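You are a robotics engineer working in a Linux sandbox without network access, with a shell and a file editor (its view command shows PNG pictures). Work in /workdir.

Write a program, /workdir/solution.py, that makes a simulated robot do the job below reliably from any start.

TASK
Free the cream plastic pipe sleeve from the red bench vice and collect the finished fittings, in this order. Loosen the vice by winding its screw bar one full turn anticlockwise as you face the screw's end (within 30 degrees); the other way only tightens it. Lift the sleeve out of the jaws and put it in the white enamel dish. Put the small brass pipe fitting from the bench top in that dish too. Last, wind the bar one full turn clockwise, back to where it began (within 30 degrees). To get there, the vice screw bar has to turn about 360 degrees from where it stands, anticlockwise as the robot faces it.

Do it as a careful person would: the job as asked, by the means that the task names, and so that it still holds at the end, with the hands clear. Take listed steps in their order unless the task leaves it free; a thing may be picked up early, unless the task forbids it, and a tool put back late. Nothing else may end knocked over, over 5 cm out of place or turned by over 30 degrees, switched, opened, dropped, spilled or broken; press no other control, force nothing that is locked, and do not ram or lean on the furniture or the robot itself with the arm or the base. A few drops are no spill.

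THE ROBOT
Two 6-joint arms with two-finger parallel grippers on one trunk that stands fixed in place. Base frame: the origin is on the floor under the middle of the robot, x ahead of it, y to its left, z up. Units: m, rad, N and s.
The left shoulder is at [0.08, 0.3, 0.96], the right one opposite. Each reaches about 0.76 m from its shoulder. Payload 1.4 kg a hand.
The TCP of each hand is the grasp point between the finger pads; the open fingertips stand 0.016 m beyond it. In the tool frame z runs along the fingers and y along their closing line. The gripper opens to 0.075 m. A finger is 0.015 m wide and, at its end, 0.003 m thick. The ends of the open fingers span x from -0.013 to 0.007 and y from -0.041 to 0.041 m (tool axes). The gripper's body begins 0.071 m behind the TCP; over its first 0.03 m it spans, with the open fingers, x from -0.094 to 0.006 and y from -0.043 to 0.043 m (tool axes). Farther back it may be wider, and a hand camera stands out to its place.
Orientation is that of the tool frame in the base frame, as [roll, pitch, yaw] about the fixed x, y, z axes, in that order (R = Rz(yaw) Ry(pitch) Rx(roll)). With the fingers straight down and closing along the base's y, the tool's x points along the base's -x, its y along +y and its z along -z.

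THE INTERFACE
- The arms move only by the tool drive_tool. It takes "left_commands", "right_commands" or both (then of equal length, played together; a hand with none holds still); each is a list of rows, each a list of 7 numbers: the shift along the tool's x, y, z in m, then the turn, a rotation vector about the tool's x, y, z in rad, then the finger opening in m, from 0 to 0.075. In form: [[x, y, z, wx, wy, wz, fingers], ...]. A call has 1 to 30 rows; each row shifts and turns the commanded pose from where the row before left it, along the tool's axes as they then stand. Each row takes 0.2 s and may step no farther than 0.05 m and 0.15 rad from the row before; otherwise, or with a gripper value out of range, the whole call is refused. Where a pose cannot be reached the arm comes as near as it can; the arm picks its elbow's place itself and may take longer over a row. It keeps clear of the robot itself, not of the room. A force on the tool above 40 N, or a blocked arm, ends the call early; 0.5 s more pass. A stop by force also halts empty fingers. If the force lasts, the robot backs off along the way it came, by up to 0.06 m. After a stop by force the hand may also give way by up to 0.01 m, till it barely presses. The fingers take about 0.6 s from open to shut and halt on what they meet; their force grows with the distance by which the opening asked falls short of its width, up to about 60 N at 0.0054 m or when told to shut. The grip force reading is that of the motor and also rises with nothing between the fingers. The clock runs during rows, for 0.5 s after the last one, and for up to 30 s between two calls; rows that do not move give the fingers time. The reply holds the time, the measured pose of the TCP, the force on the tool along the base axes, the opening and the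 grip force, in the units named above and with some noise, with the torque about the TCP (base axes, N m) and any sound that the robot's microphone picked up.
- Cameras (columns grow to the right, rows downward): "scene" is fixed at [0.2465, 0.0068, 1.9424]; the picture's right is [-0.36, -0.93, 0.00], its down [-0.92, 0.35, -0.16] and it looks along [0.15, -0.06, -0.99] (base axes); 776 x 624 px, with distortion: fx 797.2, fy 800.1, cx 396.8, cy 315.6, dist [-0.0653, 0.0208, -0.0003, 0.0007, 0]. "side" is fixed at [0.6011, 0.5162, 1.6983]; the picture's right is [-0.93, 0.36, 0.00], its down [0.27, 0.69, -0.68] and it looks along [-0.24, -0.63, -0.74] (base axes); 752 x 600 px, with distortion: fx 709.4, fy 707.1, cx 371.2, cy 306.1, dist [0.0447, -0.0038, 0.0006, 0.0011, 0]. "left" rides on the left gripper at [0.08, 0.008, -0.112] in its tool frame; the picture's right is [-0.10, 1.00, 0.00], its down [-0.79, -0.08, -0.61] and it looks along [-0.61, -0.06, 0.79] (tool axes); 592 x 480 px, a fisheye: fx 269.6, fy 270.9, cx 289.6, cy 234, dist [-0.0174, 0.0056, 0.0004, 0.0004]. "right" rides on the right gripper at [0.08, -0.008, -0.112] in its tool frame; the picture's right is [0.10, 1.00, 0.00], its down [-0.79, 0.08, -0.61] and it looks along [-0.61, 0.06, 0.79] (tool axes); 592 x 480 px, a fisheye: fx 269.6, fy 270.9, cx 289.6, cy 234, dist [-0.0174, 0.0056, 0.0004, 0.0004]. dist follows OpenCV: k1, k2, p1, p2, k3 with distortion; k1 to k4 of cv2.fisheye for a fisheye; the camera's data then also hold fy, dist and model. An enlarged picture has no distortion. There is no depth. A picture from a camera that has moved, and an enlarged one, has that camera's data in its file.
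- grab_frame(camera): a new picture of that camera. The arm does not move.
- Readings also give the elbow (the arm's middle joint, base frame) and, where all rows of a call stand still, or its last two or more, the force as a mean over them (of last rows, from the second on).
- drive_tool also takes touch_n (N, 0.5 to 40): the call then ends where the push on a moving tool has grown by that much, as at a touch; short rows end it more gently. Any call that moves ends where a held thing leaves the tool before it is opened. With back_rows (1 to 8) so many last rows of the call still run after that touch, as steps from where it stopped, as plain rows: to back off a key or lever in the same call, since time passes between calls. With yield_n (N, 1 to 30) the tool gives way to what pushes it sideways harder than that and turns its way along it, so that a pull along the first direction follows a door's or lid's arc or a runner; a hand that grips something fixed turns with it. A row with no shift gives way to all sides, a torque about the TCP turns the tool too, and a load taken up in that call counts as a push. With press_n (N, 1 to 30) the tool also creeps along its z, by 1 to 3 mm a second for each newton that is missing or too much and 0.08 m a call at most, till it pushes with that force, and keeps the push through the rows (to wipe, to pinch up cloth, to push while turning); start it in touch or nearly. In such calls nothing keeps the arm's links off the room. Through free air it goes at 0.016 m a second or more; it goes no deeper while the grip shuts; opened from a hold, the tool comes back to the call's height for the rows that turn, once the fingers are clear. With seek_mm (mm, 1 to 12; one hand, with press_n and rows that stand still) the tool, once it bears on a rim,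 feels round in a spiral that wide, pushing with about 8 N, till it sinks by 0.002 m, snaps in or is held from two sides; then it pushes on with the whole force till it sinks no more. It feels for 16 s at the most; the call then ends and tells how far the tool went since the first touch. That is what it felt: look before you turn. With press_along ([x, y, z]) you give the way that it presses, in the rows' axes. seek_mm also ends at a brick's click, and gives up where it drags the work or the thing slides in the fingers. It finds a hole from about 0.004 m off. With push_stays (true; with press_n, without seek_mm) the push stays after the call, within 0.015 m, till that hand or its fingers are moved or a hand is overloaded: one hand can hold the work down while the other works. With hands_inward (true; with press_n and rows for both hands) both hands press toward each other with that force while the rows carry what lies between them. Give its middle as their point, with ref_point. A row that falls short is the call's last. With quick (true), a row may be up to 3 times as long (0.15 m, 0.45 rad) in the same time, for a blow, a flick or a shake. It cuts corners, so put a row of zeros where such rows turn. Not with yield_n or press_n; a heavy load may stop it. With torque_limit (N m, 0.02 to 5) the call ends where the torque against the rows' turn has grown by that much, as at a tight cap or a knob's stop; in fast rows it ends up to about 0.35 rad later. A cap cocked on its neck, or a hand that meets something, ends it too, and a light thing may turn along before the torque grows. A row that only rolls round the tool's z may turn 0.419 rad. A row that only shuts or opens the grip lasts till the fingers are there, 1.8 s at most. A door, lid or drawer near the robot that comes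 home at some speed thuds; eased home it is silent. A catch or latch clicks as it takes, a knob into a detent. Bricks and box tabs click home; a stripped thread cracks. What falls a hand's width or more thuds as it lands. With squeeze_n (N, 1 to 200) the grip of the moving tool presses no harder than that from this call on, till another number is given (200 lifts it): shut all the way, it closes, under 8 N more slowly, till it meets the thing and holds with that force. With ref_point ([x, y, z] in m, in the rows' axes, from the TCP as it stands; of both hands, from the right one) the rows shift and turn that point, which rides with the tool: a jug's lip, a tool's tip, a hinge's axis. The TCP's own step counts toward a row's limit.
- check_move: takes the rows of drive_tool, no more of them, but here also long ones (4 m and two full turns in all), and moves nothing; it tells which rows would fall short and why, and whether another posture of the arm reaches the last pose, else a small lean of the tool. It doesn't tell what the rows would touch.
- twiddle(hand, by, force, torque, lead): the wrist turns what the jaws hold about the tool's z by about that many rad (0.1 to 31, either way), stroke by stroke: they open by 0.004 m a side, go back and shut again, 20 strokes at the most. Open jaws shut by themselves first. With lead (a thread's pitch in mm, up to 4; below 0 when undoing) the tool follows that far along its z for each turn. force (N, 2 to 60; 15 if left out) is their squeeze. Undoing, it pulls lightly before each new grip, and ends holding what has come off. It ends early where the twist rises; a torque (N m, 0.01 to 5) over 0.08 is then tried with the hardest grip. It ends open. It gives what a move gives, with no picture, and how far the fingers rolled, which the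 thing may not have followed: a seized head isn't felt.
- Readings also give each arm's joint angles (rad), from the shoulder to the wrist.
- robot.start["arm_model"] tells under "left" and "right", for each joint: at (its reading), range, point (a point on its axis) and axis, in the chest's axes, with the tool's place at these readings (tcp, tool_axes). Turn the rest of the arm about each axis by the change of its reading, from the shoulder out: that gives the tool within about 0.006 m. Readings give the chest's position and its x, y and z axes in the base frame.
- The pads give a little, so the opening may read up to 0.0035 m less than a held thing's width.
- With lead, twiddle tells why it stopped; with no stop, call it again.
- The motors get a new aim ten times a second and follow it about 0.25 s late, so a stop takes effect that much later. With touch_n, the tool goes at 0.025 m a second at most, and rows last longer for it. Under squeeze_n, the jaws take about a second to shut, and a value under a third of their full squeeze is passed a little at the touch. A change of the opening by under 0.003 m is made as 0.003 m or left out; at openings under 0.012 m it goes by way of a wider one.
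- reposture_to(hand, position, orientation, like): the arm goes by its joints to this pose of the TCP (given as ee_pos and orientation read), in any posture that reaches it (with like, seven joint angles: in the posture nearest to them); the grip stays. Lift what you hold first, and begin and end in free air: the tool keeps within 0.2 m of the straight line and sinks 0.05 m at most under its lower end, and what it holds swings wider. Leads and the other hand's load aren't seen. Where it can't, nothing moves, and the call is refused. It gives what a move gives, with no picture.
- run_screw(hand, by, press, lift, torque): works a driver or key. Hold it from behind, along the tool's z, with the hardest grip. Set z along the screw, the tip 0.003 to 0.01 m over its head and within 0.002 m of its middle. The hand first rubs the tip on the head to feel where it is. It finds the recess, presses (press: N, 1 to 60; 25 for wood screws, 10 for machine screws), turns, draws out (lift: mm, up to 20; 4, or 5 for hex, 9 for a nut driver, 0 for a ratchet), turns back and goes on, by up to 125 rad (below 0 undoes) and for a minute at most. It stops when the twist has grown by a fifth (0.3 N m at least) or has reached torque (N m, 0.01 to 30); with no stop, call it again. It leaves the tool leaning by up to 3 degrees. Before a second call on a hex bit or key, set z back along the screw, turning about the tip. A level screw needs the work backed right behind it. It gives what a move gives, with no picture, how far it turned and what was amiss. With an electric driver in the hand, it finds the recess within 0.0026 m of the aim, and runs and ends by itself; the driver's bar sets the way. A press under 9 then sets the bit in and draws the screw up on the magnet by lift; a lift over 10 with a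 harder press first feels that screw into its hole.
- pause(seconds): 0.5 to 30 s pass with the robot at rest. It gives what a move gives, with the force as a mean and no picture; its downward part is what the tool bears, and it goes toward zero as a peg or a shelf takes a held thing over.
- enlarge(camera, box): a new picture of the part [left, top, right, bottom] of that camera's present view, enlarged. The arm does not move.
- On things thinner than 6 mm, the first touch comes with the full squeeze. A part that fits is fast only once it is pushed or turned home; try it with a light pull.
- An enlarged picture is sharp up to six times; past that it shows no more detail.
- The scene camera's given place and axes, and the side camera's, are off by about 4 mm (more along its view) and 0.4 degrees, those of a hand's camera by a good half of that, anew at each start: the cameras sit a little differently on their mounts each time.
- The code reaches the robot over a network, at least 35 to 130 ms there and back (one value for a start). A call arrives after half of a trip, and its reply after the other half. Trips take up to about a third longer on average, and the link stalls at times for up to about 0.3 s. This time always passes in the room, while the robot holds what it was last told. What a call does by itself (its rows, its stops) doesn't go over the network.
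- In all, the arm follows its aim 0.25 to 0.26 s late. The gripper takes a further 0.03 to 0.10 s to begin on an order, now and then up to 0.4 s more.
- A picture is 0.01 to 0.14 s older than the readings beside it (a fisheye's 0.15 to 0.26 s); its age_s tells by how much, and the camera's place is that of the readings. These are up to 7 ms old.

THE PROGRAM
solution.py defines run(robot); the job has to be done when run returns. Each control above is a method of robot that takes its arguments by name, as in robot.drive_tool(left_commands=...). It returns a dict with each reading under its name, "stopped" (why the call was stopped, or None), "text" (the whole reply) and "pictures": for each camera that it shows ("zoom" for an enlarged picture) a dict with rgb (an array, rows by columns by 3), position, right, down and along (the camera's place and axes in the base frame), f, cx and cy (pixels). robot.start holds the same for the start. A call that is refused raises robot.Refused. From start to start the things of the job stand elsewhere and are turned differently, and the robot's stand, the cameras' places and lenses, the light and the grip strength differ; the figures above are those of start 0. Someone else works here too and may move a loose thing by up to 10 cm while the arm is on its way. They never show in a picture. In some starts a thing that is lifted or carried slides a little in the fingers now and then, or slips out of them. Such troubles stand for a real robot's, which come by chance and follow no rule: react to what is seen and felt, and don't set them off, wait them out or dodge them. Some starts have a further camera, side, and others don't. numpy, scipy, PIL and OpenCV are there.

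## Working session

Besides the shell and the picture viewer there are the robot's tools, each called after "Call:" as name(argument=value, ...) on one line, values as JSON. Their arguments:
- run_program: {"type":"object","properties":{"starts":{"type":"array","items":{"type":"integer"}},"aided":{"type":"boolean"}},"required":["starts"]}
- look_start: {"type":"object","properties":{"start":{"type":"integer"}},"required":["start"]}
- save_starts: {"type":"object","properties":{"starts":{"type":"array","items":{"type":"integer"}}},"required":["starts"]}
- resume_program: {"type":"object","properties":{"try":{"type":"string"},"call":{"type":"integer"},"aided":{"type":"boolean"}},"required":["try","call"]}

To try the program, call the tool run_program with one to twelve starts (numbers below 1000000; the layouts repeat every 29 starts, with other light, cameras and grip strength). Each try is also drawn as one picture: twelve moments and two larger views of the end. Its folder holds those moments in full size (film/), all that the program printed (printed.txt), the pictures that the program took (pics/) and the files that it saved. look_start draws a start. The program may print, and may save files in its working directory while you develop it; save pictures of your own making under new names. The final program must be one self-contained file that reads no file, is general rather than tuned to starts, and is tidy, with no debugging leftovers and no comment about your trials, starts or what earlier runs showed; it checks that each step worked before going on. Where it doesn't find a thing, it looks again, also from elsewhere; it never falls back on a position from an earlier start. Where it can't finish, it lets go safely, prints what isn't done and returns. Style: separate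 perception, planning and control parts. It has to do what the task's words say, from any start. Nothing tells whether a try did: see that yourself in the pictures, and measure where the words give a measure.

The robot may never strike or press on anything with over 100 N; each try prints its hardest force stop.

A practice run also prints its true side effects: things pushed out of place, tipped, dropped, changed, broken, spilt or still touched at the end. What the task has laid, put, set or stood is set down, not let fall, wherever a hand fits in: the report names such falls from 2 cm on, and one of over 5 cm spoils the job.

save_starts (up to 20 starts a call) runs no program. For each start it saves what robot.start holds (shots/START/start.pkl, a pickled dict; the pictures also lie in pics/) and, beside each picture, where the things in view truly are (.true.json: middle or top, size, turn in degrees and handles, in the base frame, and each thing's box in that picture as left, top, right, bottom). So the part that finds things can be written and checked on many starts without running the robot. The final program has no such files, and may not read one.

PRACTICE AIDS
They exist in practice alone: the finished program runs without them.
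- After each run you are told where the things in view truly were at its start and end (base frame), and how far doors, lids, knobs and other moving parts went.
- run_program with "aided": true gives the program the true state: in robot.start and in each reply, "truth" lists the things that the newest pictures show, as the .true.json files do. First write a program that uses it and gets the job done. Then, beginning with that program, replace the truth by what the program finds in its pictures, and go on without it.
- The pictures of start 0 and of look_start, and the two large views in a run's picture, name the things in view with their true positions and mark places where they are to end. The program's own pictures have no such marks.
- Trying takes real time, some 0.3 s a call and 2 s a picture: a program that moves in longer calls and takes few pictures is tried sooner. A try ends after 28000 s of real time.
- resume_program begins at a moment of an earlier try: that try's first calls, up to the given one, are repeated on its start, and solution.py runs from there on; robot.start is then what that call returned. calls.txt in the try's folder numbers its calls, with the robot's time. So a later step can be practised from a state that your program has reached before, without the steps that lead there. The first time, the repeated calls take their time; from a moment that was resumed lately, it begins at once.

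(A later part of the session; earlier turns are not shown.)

Call:
run_program(starts=[3030,3031,3032,3033,3034,3035,3036,3037,3038,3051])

```text
start 3030: the program ran to its end; ended at 242 s after 119 calls; force stops 0; side effects: none; picture: runs/040_start3030/film.png
truly, at the start (base frame, m): vice screw bar middle [0.441, 0.203, 0.953], turned to 2160.0 degrees (shut 0.0, open 200.0); pvc sleeve middle [0.509, 0.266, 1.043], turned 43.0 degrees; enamel dish middle [0.705, 0.456, 0.925], turned 171.0 degrees; brass nipple middle [0.478, 0.568, 0.92], turned 24.0 degrees; vice jaw middle [0.496, 0.254, 0.977], slid to 0.036 (shut 0.0, open 0.08); light bulb middle [0.474, 0.738, 0.96], turned 43.0 degrees; blown light bulb middle [0.568, 0.702, 0.96], turned 43.0 degrees; water pump pliers middle [0.29, 0.812, 0.753], turned 43.0 degrees
truly, at the end (base frame, m): vice screw bar middle [0.441, 0.203, 0.953], turned to 2159.9 degrees (shut 0.0, open 200.0); pvc sleeve middle [0.729, 0.464, 0.928], turned 21.0 degrees; enamel dish middle [0.705, 0.455, 0.925], turned 171.0 degrees; brass nipple middle [0.684, 0.455, 0.924], turned 29.0 degrees; vice jaw middle [0.496, 0.254, 0.977], slid to 0.036 (shut 0.0, open 0.08)
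truly, parts that move: vice screw bar turns from 0 (shut) to 200 (open) degrees: 2160 at the start, 2159.5 to 2521 on the way, 2159.9 at the end; vice jaw slides from 0 (shut) to 80 (open) mm: 36 at the start, 36 to 42 on the way, 36 at the end; compressor switch turns from 0 (shut) to 44 (open) degrees: -0 at the start, -0 to -0 on the way, -0 at the end; bench grinder switch turns from -7 (shut) to 7 (open) degrees: -7 at the start, -7 to -7 on the way, -7 at the end; bench grinder wheels turns from 0 (shut) to 180 (open) degrees: 0 at the start, 0 to 0 on the way, 0 at the end; lamp tester button slides from 0 (shut) to 3 (open) mm: -0 at the start, -0 to -0 on the way, -0 at the end; pliers drawer slides from 0 (shut) to 300 (open) mm: 0 at the start, 0 to 0 on the way, 0 at the end

start 3031: the program ran to its end; ended at 261 s after 125 calls; force stops 0; side effects: none; picture: runs/040_start3031/film.png
truly, at the start (base frame, m): vice screw bar middle [0.456, 0.086, 0.945], turned to 2160.0 degrees (shut 0.0, open 200.0); pvc sleeve middle [0.52, 0.152, 1.035], turned 46.0 degrees; enamel dish middle [0.712, 0.429, 0.917], turned 159.0 degrees; brass nipple middle [0.391, 0.54, 0.912], turned 123.0 degrees; vice jaw middle [0.508, 0.14, 0.969], slid to 0.036 (shut 0.0, open 0.08); light bulb middle [0.469, 0.632, 0.952], turned 46.0 degrees; water pump pliers middle [0.27, 0.685, 0.745], turned 46.0 degrees; blown light bulb middle [0.565, 0.602, 0.952], turned 46.0 degrees
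truly, at the end (base frame, m): vice screw bar middle [0.456, 0.086, 0.945], turned to 2160.2 degrees (shut 0.0, open 200.0); pvc sleeve middle [0.725, 0.409, 0.925], turned 27.0 degrees; enamel dish middle [0.712, 0.429, 0.917], turned 159.0 degrees; brass nipple middle [0.708, 0.447, 0.916], turned 165.0 degrees; vice jaw middle [0.508, 0.14, 0.969], slid to 0.036 (shut 0.0, open 0.08); light bulb middle [0.469, 0.632, 0.952], turned 46.0 degrees
truly, parts that move: vice screw bar turns from 0 (shut) to 200 (open) degrees: 2160 at the start, 2159.9 to 2520 on the way, 2160.2 at the end; vice jaw slides from 0 (shut) to 80 (open) mm: 36 at the start, 36 to 42 on the way, 36 at the end; compressor switch turns from 0 (shut) to 44 (open) degrees: -0 at the start, -0 to -0 on the way, -0 at the end; bench grinder switch turns from -7 (shut) to 7 (open) degrees: -7 at the start, -7 to -7 on the way, -7 at the end; bench grinder wheels turns from 0 (shut) to 180 (open) degrees: 0 at the start, 0 to 0 on the way, 0 at the end; lamp tester button slides from 0 (shut) to 3 (open) mm: -0 at the start, -0 to -0 on the way, -0 at the end; third bottom right small parts cabinet drawer slides from 0 (shut) to 125 (open) mm: 0 at the start, 0 to 0 on the way, 0 at the end; pliers drawer slides from 0 (shut) to 300 (open) mm: 0 at the start, 0 to 0 on the way, 0 at the end

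start 3032: the program ran to its end; ended at 263 s after 129 calls; force stops 0; side effects: none; picture: runs/040_start3032/film.png
truly, at the start (base frame, m): vice screw bar middle [0.394, -0.167, 0.945], turned to 2160.0 degrees (shut 0.0, open 200.0); pvc sleeve middle [0.485, -0.159, 1.035], turned 4.0 degrees; enamel dish middle [0.544, -0.016, 0.917], turned -1.0 degrees; brass nipple middle [0.522, 0.293, 0.912], turned -11.0 degrees; pipe coupling middle [0.529, 0.52, 0.917], turned 5.0 degrees; vice jaw middle [0.468, -0.161, 0.969], slid to 0.036 (shut 0.0, open 0.08); water pump pliers middle [0.652, 0.405, 0.745], turned 5.0 degrees; compressor switch middle [0.62, -0.474, 0.71], turned to -0.0 degrees (shut 0.0, open 44.0); pipe coupling middle [0.527, 0.578, 0.917], turned 5.0 degrees; pliers drawer middle [0.659, 0.406, 0.751], slid to 0.0 (shut 0.0, open 0.3); light bulb middle [0.691, 0.228, 0.952], turned 5.0 degrees; pliers middle [0.644, 0.498, 0.745], turned 5.0 degrees; pipe coupling middle [0.528, 0.634, 0.917], turned 5.0 degrees; blown light bulb middle [0.743, 0.142, 0.952], turned 5.0 degrees; light bulb middle [0.781, 0.235, 0.952], turned 5.0 degrees; pipe welder switch middle [0.632, 0.635, 0.949], turned to -0.0 degrees (shut 0.0, open 44.0)
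truly, at the end (base frame, m): vice screw bar middle [0.394, -0.167, 0.945], turned to 2162.1 degrees (shut 0.0, open 200.0); pvc sleeve middle [0.531, -0.012, 0.925], turned 8.0 degrees; enamel dish middle [0.544, -0.016, 0.917], turned -1.0 degrees; brass nipple middle [0.577, -0.021, 0.916], turned -92.0 degrees; vice jaw middle [0.468, -0.161, 0.969], slid to 0.036 (shut 0.0, open 0.08); pipe coupling middle [0.529, 0.52, 0.917], turned 5.0 degrees; pipe coupling middle [0.527, 0.578, 0.917], turned 5.0 degrees
truly, parts that move: vice screw bar turns from 0 (shut) to 200 (open) degrees: 2160 at the start, 2160 to 2516.5 on the way, 2162.1 at the end; vice jaw slides from 0 (shut) to 80 (open) mm: 36 at the start, 36 to 41.9 on the way, 36 at the end; compressor switch turns from 0 (shut) to 44 (open) degrees: -0 at the start, -0 to -0 on the way, -0 at the end; pliers drawer slides from 0 (shut) to 300 (open) mm: 0 at the start, 0 to 0 on the way, 0 at the end; pipe welder switch turns from 0 (shut) to 44 (open) degrees: -0 at the start, -0 to -0 on the way, -0 at the end; bench grinder switch turns from -7 (shut) to 7 (open) degrees: -7 at the start, -7 to -7 on the way, -7 at the end; bench grinder wheels turns from 0 (shut) to 180 (open) degrees: 0 at the start, 0 to 0 on the way, 0 at the end; lamp tester button slides from 0 (shut) to 3 (open) mm: -0 at the start, -0 to -0 on the way, -0 at the end

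start 3033: the program ran to its end; ended at 255 s after 125 calls; force stops 0; side effects: none; picture: runs/040_start3033/film.png
truly, at the start (base frame, m): vice screw bar middle [0.431, -0.269, 0.952], turned to 2160.0 degrees (shut 0.0, open 200.0); pvc sleeve middle [0.523, -0.264, 1.042], turned 3.0 degrees; enamel dish middle [0.646, -0.106, 0.924], turned -128.0 degrees; brass nipple middle [0.618, 0.259, 0.92], turned -137.0 degrees; pipe coupling middle [0.578, 0.415, 0.924], turned 3.0 degrees; vice jaw middle [0.506, -0.265, 0.976], slid to 0.036 (shut 0.0, open 0.08); pipe coupling middle [0.578, 0.473, 0.924], turned 3.0 degrees; pipe coupling middle [0.58, 0.529, 0.924], turned 3.0 degrees; water pump pliers middle [0.7, 0.298, 0.752], turned 3.0 degrees; pliers middle [0.694, 0.39, 0.752], turned 3.0 degrees; pliers drawer middle [0.707, 0.298, 0.758], slid to 0.0 (shut 0.0, open 0.3); pipe welder switch middle [0.683, 0.527, 0.957], turned to -0.0 degrees (shut 0.0, open 44.0); cross screwdriver middle [0.535, 0.689, 0.922], turned 83.0 degrees; light bulb middle [0.8, 0.124, 0.959], turned 3.0 degrees
truly, at the end (base frame, m): vice screw bar middle [0.431, -0.269, 0.952], turned to 2159.6 degrees (shut 0.0, open 200.0); pvc sleeve middle [0.65, -0.111, 0.933], turned -14.0 degrees; enamel dish middle [0.646, -0.106, 0.924], turned -128.0 degrees; brass nipple middle [0.618, -0.11, 0.924], turned -110.0 degrees; vice jaw middle [0.506, -0.265, 0.976], slid to 0.036 (shut 0.0, open 0.08); pipe coupling middle [0.578, 0.415, 0.924], turned 3.0 degrees; pipe coupling middle [0.578, 0.473, 0.924], turned 3.0 degrees; pipe coupling middle [0.58, 0.529, 0.924], turned 3.0 degrees
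truly, parts that move: vice screw bar turns from 0 (shut) to 200 (open) degrees: 2160 at the start, 2159.6 to 2520.9 on the way, 2159.6 at the end; vice jaw slides from 0 (shut) to 80 (open) mm: 36 at the start, 36 to 42 on the way, 36 at the end; pliers drawer slides from 0 (shut) to 300 (open) mm: 0 at the start, 0 to 0 on the way, 0 at the end; pipe welder switch turns from 0 (shut) to 44 (open) degrees: -0 at the start, -0 to -0 on the way, -0 at the end; compressor switch turns from 0 (shut) to 44 (open) degrees: -0 at the start, -0 to -0 on the way, -0 at the end; bench grinder switch turns from -7 (shut) to 7 (open) degrees: -7 at the start, -7 to -7 on the way, -7 at the end; bench grinder wheels turns from 0 (shut) to 180 (open) degrees: 0 at the start, 0 to 0 on the way, 0 at the end; lamp tester button slides from 0 (shut) to 3 (open) mm: -0 at the start, -0 to -0 on the way, -0 at the end

start 3034: the program ran to its end; ended at 249 s after 123 calls; force stops 0; side effects: none; picture: runs/040_start3034/film.png
truly, at the start (base frame, m): vice screw bar middle [0.396, -0.283, 0.955], turned to 2160.0 degrees (shut 0.0, open 200.0); pvc sleeve middle [0.488, -0.28, 1.045], turned 2.0 degrees; enamel dish middle [0.552, -0.082, 0.927], turned -4.0 degrees; brass nipple middle [0.537, 0.244, 0.923], turned 98.0 degrees; pipe coupling middle [0.559, 0.397, 0.927], turned 2.0 degrees; vice jaw middle [0.471, -0.281, 0.979], slid to 0.036 (shut 0.0, open 0.08); pipe coupling middle [0.56, 0.455, 0.927], turned 2.0 degrees; pipe coupling middle [0.563, 0.511, 0.927], turned 2.0 degrees; water pump pliers middle [0.678, 0.277, 0.755], turned 2.0 degrees; pliers middle [0.674, 0.37, 0.755], turned 2.0 degrees; pliers drawer middle [0.685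, 0.278, 0.761], slid to 0.0 (shut 0.0, open 0.3); light bulb middle [0.631, 0.096, 0.962], turned 2.0 degrees; compressor switch middle [0.609, -0.6, 0.72], turned to -0.0 degrees (shut 0.0, open 44.0); pipe welder switch middle [0.667, 0.507, 0.96], turned to -0.0 degrees (shut 0.0, open 44.0); compressor relief valve middle [0.611, -0.661, 0.712], slid to -0.0 (shut 0.0, open 0.003); cross screwdriver middle [0.522, 0.672, 0.925], turned 82.0 degrees
truly, at the end (base frame, m): vice screw bar middle [0.396, -0.283, 0.955], turned to 2159.9 degrees (shut 0.0, open 200.0); pvc sleeve middle [0.57, -0.09, 0.931], turned 10.0 degrees; enamel dish middle [0.552, -0.082, 0.927], turned -4.0 degrees; brass nipple middle [0.519, -0.076, 0.927], turned 77.0 degrees; vice jaw middle [0.471, -0.281, 0.979], slid to 0.036 (shut 0.0, open 0.08); pipe coupling middle [0.559, 0.397, 0.927], turned 2.0 degrees; pipe coupling middle [0.56, 0.455, 0.927], turned 2.0 degrees; pipe coupling middle [0.563, 0.511, 0.927], turned 2.0 degrees; light bulb middle [0.631, 0.096, 0.962], turned 2.0 degrees
truly, parts that move: vice screw bar turns from 0 (shut) to 200 (open) degrees: 2160 at the start, 2159.9 to 2519.8 on the way, 2159.9 at the end; vice jaw slides from 0 (shut) to 80 (open) mm: 36 at the start, 36 to 42 on the way, 36 at the end; pliers drawer slides from 0 (shut) to 300 (open) mm: 0 at the start, 0 to 0 on the way, 0 at the end; compressor switch turns from 0 (shut) to 44 (open) degrees: -0 at the start, -0 to -0 on the way, -0 at the end; pipe welder switch turns from 0 (shut) to 44 (open) degrees: -0 at the start, -0 to -0 on the way, -0 at the end; compressor relief valve slides from 0 (shut) to 3 (open) mm: -0 at the start, -0 to -0 on the way, -0 at the end; bench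 grinder switch turns from -7 (shut) to 7 (open) degrees: -7 at the start, -7 to -7 on the way, -7 at the end; lamp tester button slides from 0 (shut) to 3 (open) mm: -0 at the start, -0 to -0 on the way, -0 at the end

start 3035: the program ran to its end; ended at 257 s after 128 calls; force stops 0; side effects: none; picture: runs/040_start3035/film.png
truly, at the start (base frame, m): vice screw bar middle [0.435, -0.179, 0.952], turned to 2160.0 degrees (shut 0.0, open 200.0); pvc sleeve middle [0.527, -0.171, 1.043], turned 5.0 degrees; enamel dish middle [0.597, -0.028, 0.925], turned 96.0 degrees; brass nipple middle [0.701, 0.264, 0.92], turned -165.0 degrees; vice jaw middle [0.51, -0.173, 0.976], slid to 0.036 (shut 0.0, open 0.08); pipe coupling middle [0.569, 0.508, 0.924], turned 5.0 degrees; pipe coupling middle [0.567, 0.567, 0.924], turned 5.0 degrees; water pump pliers middle [0.692, 0.393, 0.752], turned 5.0 degrees; pliers drawer middle [0.7, 0.394, 0.759], slid to 0.0 (shut 0.0, open 0.3); pliers middle [0.685, 0.486, 0.752], turned 5.0 degrees; pipe coupling middle [0.568, 0.622, 0.924], turned 5.0 degrees; light bulb middle [0.777, 0.22, 0.959], turned 5.0 degrees; pipe welder switch middle [0.672, 0.623, 0.957], turned to -0.0 degrees (shut 0.0, open 44.0); compressor switch middle [0.662, -0.486, 0.718], turned to -0.0 degrees (shut 0.0, open 44.0)
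truly, at the end (base frame, m): vice screw bar middle [0.435, -0.179, 0.952], turned to 2160.6 degrees (shut 0.0, open 200.0); pvc sleeve middle [0.588, -0.036, 0.933], turned 2.0 degrees; enamel dish middle [0.597, -0.023, 0.925], turned 95.0 degrees; brass nipple middle [0.6, 0.002, 0.924], turned 119.0 degrees; vice jaw middle [0.51, -0.173, 0.976], slid to 0.036 (shut 0.0, open 0.08); pipe coupling middle [0.569, 0.508, 0.924], turned 5.0 degrees; pipe coupling middle [0.567, 0.567, 0.924], turned 5.0 degrees
truly, parts that move: vice screw bar turns from 0 (shut) to 200 (open) degrees: 2160 at the start, 2160 to 2515.7 on the way, 2160.6 at the end; vice jaw slides from 0 (shut) to 80 (open) mm: 36 at the start, 36 to 41.9 on the way, 36 at the end; pliers drawer slides from 0 (shut) to 300 (open) mm: 0 at the start, 0 to 0 on the way, 0 at the end; pipe welder switch turns from 0 (shut) to 44 (open) degrees: -0 at the start, -0 to -0 on the way, -0 at the end; compressor switch turns from 0 (shut) to 44 (open) degrees: -0 at the start, -0 to -0 on the way, -0 at the end; bench grinder switch turns from -7 (shut) to 7 (open) degrees: -7 at the start, -7 to -7 on the way, -7 at the end; bench grinder wheels turns from 0 (shut) to 180 (open) degrees: 0 at the start, 0 to 0 on the way, 0 at the end; lamp tester button slides from 0 (shut) to 3 (open) mm: -0 at the start, -0 to -0 on the way, -0 at the end

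start 3036: the program ran to its end; ended at 273 s after 140 calls; force stops 0; side effects: none; picture: runs/040_start3036/film.png
truly, at the start (base frame, m): vice screw bar middle [0.402, -0.163, 0.953], turned to 2160.0 degrees (shut 0.0, open 200.0); pvc sleeve middle [0.494, -0.167, 1.043], turned -3.0 degrees; enamel dish middle [0.656, 0.029, 0.925], turned 34.0 degrees; brass nipple middle [0.697, 0.376, 0.92], turned 133.0 degrees; vice jaw middle [0.477, -0.167, 0.977], slid to 0.036 (shut 0.0, open 0.08); pipe coupling middle [0.62, 0.501, 0.925], turned -3.0 degrees; compressor switch middle [0.588, -0.497, 0.718], turned to -0.0 degrees (shut 0.0, open 44.0); light bulb middle [0.719, 0.306, 0.96], turned -3.0 degrees; pipe coupling middle [0.626, 0.56, 0.925], turned -3.0 degrees; water pump pliers middle [0.728, 0.372, 0.753], turned -3.0 degrees; compressor relief valve middle [0.586, -0.557, 0.709], slid to -0.0 (shut 0.0, open 0.003); pliers drawer middle [0.736, 0.372, 0.759], slid to 0.0 (shut 0.0, open 0.3); blown light bulb middle [0.76, 0.214, 0.96], turned -3.0 degrees; pliers middle [0.733, 0.465, 0.753], turned -3.0 degrees; pipe coupling middle [0.634, 0.615, 0.925], turned -3.0 degrees; light bulb middle [0.809, 0.302, 0.96], turned -3.0 degrees
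truly, at the end (base frame, m): vice screw bar middle [0.402, -0.163, 0.953], turned to 2161.2 degrees (shut 0.0, open 200.0); pvc sleeve middle [0.673, 0.024, 0.928], turned -73.0 degrees; enamel dish middle [0.656, 0.03, 0.925], turned 34.0 degrees; brass nipple middle [0.629, 0.028, 0.924], turned 123.0 degrees; vice jaw middle [0.477, -0.167, 0.977], slid to 0.036 (shut 0.0, open 0.08); pipe coupling middle [0.62, 0.501, 0.925], turned -3.0 degrees
truly, parts that move: vice screw bar turns from 0 (shut) to 200 (open) degrees: 2160 at the start, 2160 to 2517.3 on the way, 2161.2 at the end; vice jaw slides from 0 (shut) to 80 (open) mm: 36 at the start, 36 to 42 on the way, 36 at the end; compressor switch turns from 0 (shut) to 44 (open) degrees: -0 at the start, -0 to -0 on the way, -0 at the end; compressor relief valve slides from 0 (shut) to 3 (open) mm: -0 at the start, -0 to -0 on the way, -0 at the end; pliers drawer slides from 0 (shut) to 300 (open) mm: 0 at the start, 0 to 0 on the way, 0 at the end; bench grinder switch turns from -7 (shut) to 7 (open) degrees: -7 at the start, -7 to -7 on the way, -7 at the end; bench grinder wheels turns from 0 (shut) to 180 (open) degrees: 0 at the start, 0 to 0 on the way, 0 at the end; lamp tester button slides from 0 (shut) to 3 (open) mm: -0 at the start, -0 to -0 on the way, -0 at the end

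start 3037: the program ran to its end; ended at 248 s after 132 calls; force stops 0; side effects: none; picture: runs/040_start3037/film.png
truly, at the start (base frame, m): vice screw bar middle [0.384, -0.162, 0.937], turned to 2160.0 degrees (shut 0.0, open 200.0); pvc sleeve middle [0.475, -0.153, 1.027], turned 5.0 degrees; enamel dish middle [0.566, 0.038, 0.909], turned 108.0 degrees; brass nipple middle [0.468, 0.297, 0.904], turned 46.0 degrees; pipe coupling middle [0.506, 0.527, 0.909], turned 6.0 degrees; vice jaw middle [0.458, -0.155, 0.961], slid to 0.036 (shut 0.0, open 0.08); pliers drawer middle [0.639, 0.415, 0.743], slid to 0.0 (shut 0.0, open 0.3); compressor switch middle [0.615, -0.466, 0.702], turned to -0.0 degrees (shut 0.0, open 44.0); pipe coupling middle [0.504, 0.585, 0.909], turned 6.0 degrees; light bulb middle [0.697, 0.24, 0.944], turned 6.0 degrees; pliers middle [0.623, 0.506, 0.736], turned 6.0 degrees; pipe coupling middle [0.504, 0.641, 0.909], turned 6.0 degrees; blown light bulb middle [0.75, 0.155, 0.944], turned 6.0 degrees; light bulb middle [0.786, 0.249, 0.944], turned 6.0 degrees; pipe welder switch middle [0.608, 0.643, 0.941], turned to -0.0 degrees (shut 0.0, open 44.0)
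truly, at the end (base frame, m): vice screw bar middle [0.384, -0.162, 0.937], turned to 2161.4 degrees (shut 0.0, open 200.0); pvc sleeve middle [0.555, 0.04, 0.917], turned 8.0 degrees; enamel dish middle [0.566, 0.038, 0.909], turned 108.0 degrees; brass nipple middle [0.59, 0.035, 0.908], turned 97.0 degrees; vice jaw middle [0.458, -0.155, 0.961], slid to 0.036 (shut 0.0, open 0.08); pipe coupling middle [0.506, 0.527, 0.909], turned 6.0 degrees; pipe coupling middle [0.504, 0.585, 0.909], turned 6.0 degrees
truly, parts that move: vice screw bar turns from 0 (shut) to 200 (open) degrees: 2160 at the start, 2160 to 2513.1 on the way, 2161.4 at the end; vice jaw slides from 0 (shut) to 80 (open) mm: 36 at the start, 36 to 41.9 on the way, 36 at the end; pliers drawer slides from 0 (shut) to 300 (open) mm: 0 at the start, 0 to 0 on the way, 0 at the end; compressor switch turns from 0 (shut) to 44 (open) degrees: -0 at the start, -0 to -0 on the way, -0 at the end; pipe welder switch turns from 0 (shut) to 44 (open) degrees: -0 at the start, -0 to -0 on the way, -0 at the end; bench grinder switch turns from -7 (shut) to 7 (open) degrees: -7 at the start, -7 to -7 on the way, -7 at the end; bench grinder wheels turns from 0 (shut) to 180 (open) degrees: 0 at the start, 0 to 0 on the way, 0 at the end; lamp tester button slides from 0 (shut) to 3 (open) mm: -0 at the start, -0 to -0 on the way, -0 at the end

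start 3038: the program ran to its end; ended at 251 s after 123 calls; force stops 0; side effects: none; picture: runs/040_start3038/film.png
truly, at the start (base frame, m): vice screw bar middle [0.401, -0.32, 0.943], turned to 2160.0 degrees (shut 0.0, open 200.0); pvc sleeve middle [0.492, -0.312, 1.033], turned 5.0 degrees; enamel dish middle [0.682, -0.128, 0.915], turned 87.0 degrees; brass nipple middle [0.539, 0.161, 0.91], turned 165.0 degrees; pipe coupling middle [0.531, 0.367, 0.915], turned 5.0 degrees; pipe coupling middle [0.53, 0.426, 0.915], turned 5.0 degrees; vice jaw middle [0.475, -0.314, 0.967], slid to 0.036 (shut 0.0, open 0.08); pipe coupling middle [0.53, 0.481, 0.915], turned 5.0 degrees; pipe welder switch middle [0.634, 0.482, 0.947], turned to -0.0 degrees (shut 0.0, open 44.0); cross screwdriver middle [0.481, 0.64, 0.912], turned 85.0 degrees; light bulb middle [0.636, 0.071, 0.95], turned 5.0 degrees
truly, at the end (base frame, m): vice screw bar middle [0.401, -0.32, 0.943], turned to 2165.0 degrees (shut 0.0, open 200.0); pvc sleeve middle [0.695, -0.119, 0.923], turned -31.0 degrees; enamel dish middle [0.682, -0.128, 0.915], turned 87.0 degrees; brass nipple middle [0.669, -0.14, 0.914], turned 131.0 degrees; vice jaw middle [0.475, -0.314, 0.967], slid to 0.0361 (shut 0.0, open 0.08); pipe coupling middle [0.531, 0.367, 0.915], turned 5.0 degrees; pipe coupling middle [0.53, 0.426, 0.915], turned 5.0 degrees; pipe coupling middle [0.53, 0.481, 0.915], turned 5.0 degrees; cross screwdriver middle [0.481, 0.64, 0.912], turned 85.0 degrees; pipe welder switch middle [0.634, 0.482, 0.947], turned to -0.0 degrees (shut 0.0, open 44.0)
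truly, parts that move: vice screw bar turns from 0 (shut) to 200 (open) degrees: 2160 at the start, 2160 to 2521.2 on the way, 2165 at the end; vice jaw slides from 0 (shut) to 80 (open) mm: 36 at the start, 36 to 42 on the way, 36.1 at the end; pipe welder switch turns from 0 (shut) to 44 (open) degrees: -0 at the start, -0 to -0 on the way, -0 at the end; compressor switch turns from 0 (shut) to 44 (open) degrees: -0 at the start, -0 to -0 on the way, -0 at the end; bench grinder switch turns from -7 (shut) to 7 (open) degrees: -7 at the start, -7 to -7 on the way, -7 at the end; bench grinder wheels turns from 0 (shut) to 180 (open) degrees: 0 at the start, 0 to 0 on the way, 0 at the end; lamp tester button slides from 0 (shut) to 3 (open) mm: -0 at the start, -0 to -0 on the way, -0 at the end; pliers drawer slides from 0 (shut) to 300 (open) mm: 0 at the start, 0 to 0 on the way, 0 at the end

start 3051: the program ran to its end; ended at 240 s after 121 calls; force stops 0; side effects: none; picture: runs/040_start3051/film.png
truly, at the start (base frame, m): vice screw bar middle [0.528, -0.241, 0.946], turned to 2160.0 degrees (shut 0.0, open 200.0); pvc sleeve middle [0.62, -0.234, 1.037], turned 4.0 degrees; enamel dish middle [0.689, -0.078, 0.919], turned -18.0 degrees; brass nipple middle [0.689, 0.183, 0.914], turned 106.0 degrees; vice jaw middle [0.603, -0.235, 0.97], slid to 0.036 (shut 0.0, open 0.08); pipe coupling middle [0.665, 0.445, 0.918], turned 4.0 degrees; pipe coupling middle [0.664, 0.504, 0.918], turned 4.0 degrees; pipe coupling middle [0.664, 0.559, 0.918], turned 4.0 degrees; water pump pliers middle [0.788, 0.33, 0.746], turned 4.0 degrees; light bulb middle [0.792, 0.192, 0.953], turned 4.0 degrees; pliers middle [0.781, 0.422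, 0.746], turned 4.0 degrees; pliers drawer middle [0.795, 0.331, 0.753], slid to 0.0 (shut 0.0, open 0.3); tape measure middle [0.796, 0.21, 0.772], turned 4.0 degrees
truly, at the end (base frame, m): vice screw bar middle [0.528, -0.241, 0.946], turned to 2154.6 degrees (shut 0.0, open 200.0); pvc sleeve middle [0.689, -0.103, 0.927], turned -25.0 degrees; enamel dish middle [0.687, -0.079, 0.919], turned -15.0 degrees; brass nipple middle [0.672, -0.056, 0.918], turned 57.0 degrees; vice jaw middle [0.603, -0.235, 0.97], slid to 0.0359 (shut 0.0, open 0.08)
truly, parts that move: vice screw bar turns from 0 (shut) to 200 (open) degrees: 2160 at the start, 2154.6 to 2520.4 on the way, 2154.6 at the end; vice jaw slides from 0 (shut) to 80 (open) mm: 36 at the start, 35.9 to 42 on the way, 35.9 at the end; pliers drawer slides from 0 (shut) to 300 (open) mm: 0 at the start, 0 to 0 on the way, 0 at the end; compressor switch turns from 0 (shut) to 44 (open) degrees: -0 at the start, -0 to -0 on the way, -0 at the end; bench grinder switch turns from -7 (shut) to 7 (open) degrees: -7 at the start, -7 to -7 on the way, -7 at the end; bench grinder wheels turns from 0 (shut) to 180 (open) degrees: 0 at the start, 0 to 0 on the way, 0 at the end; pipe welder switch turns from 0 (shut) to 44 (open) degrees: -0 at the start, -0 to -0 on the way, -0 at the end
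```

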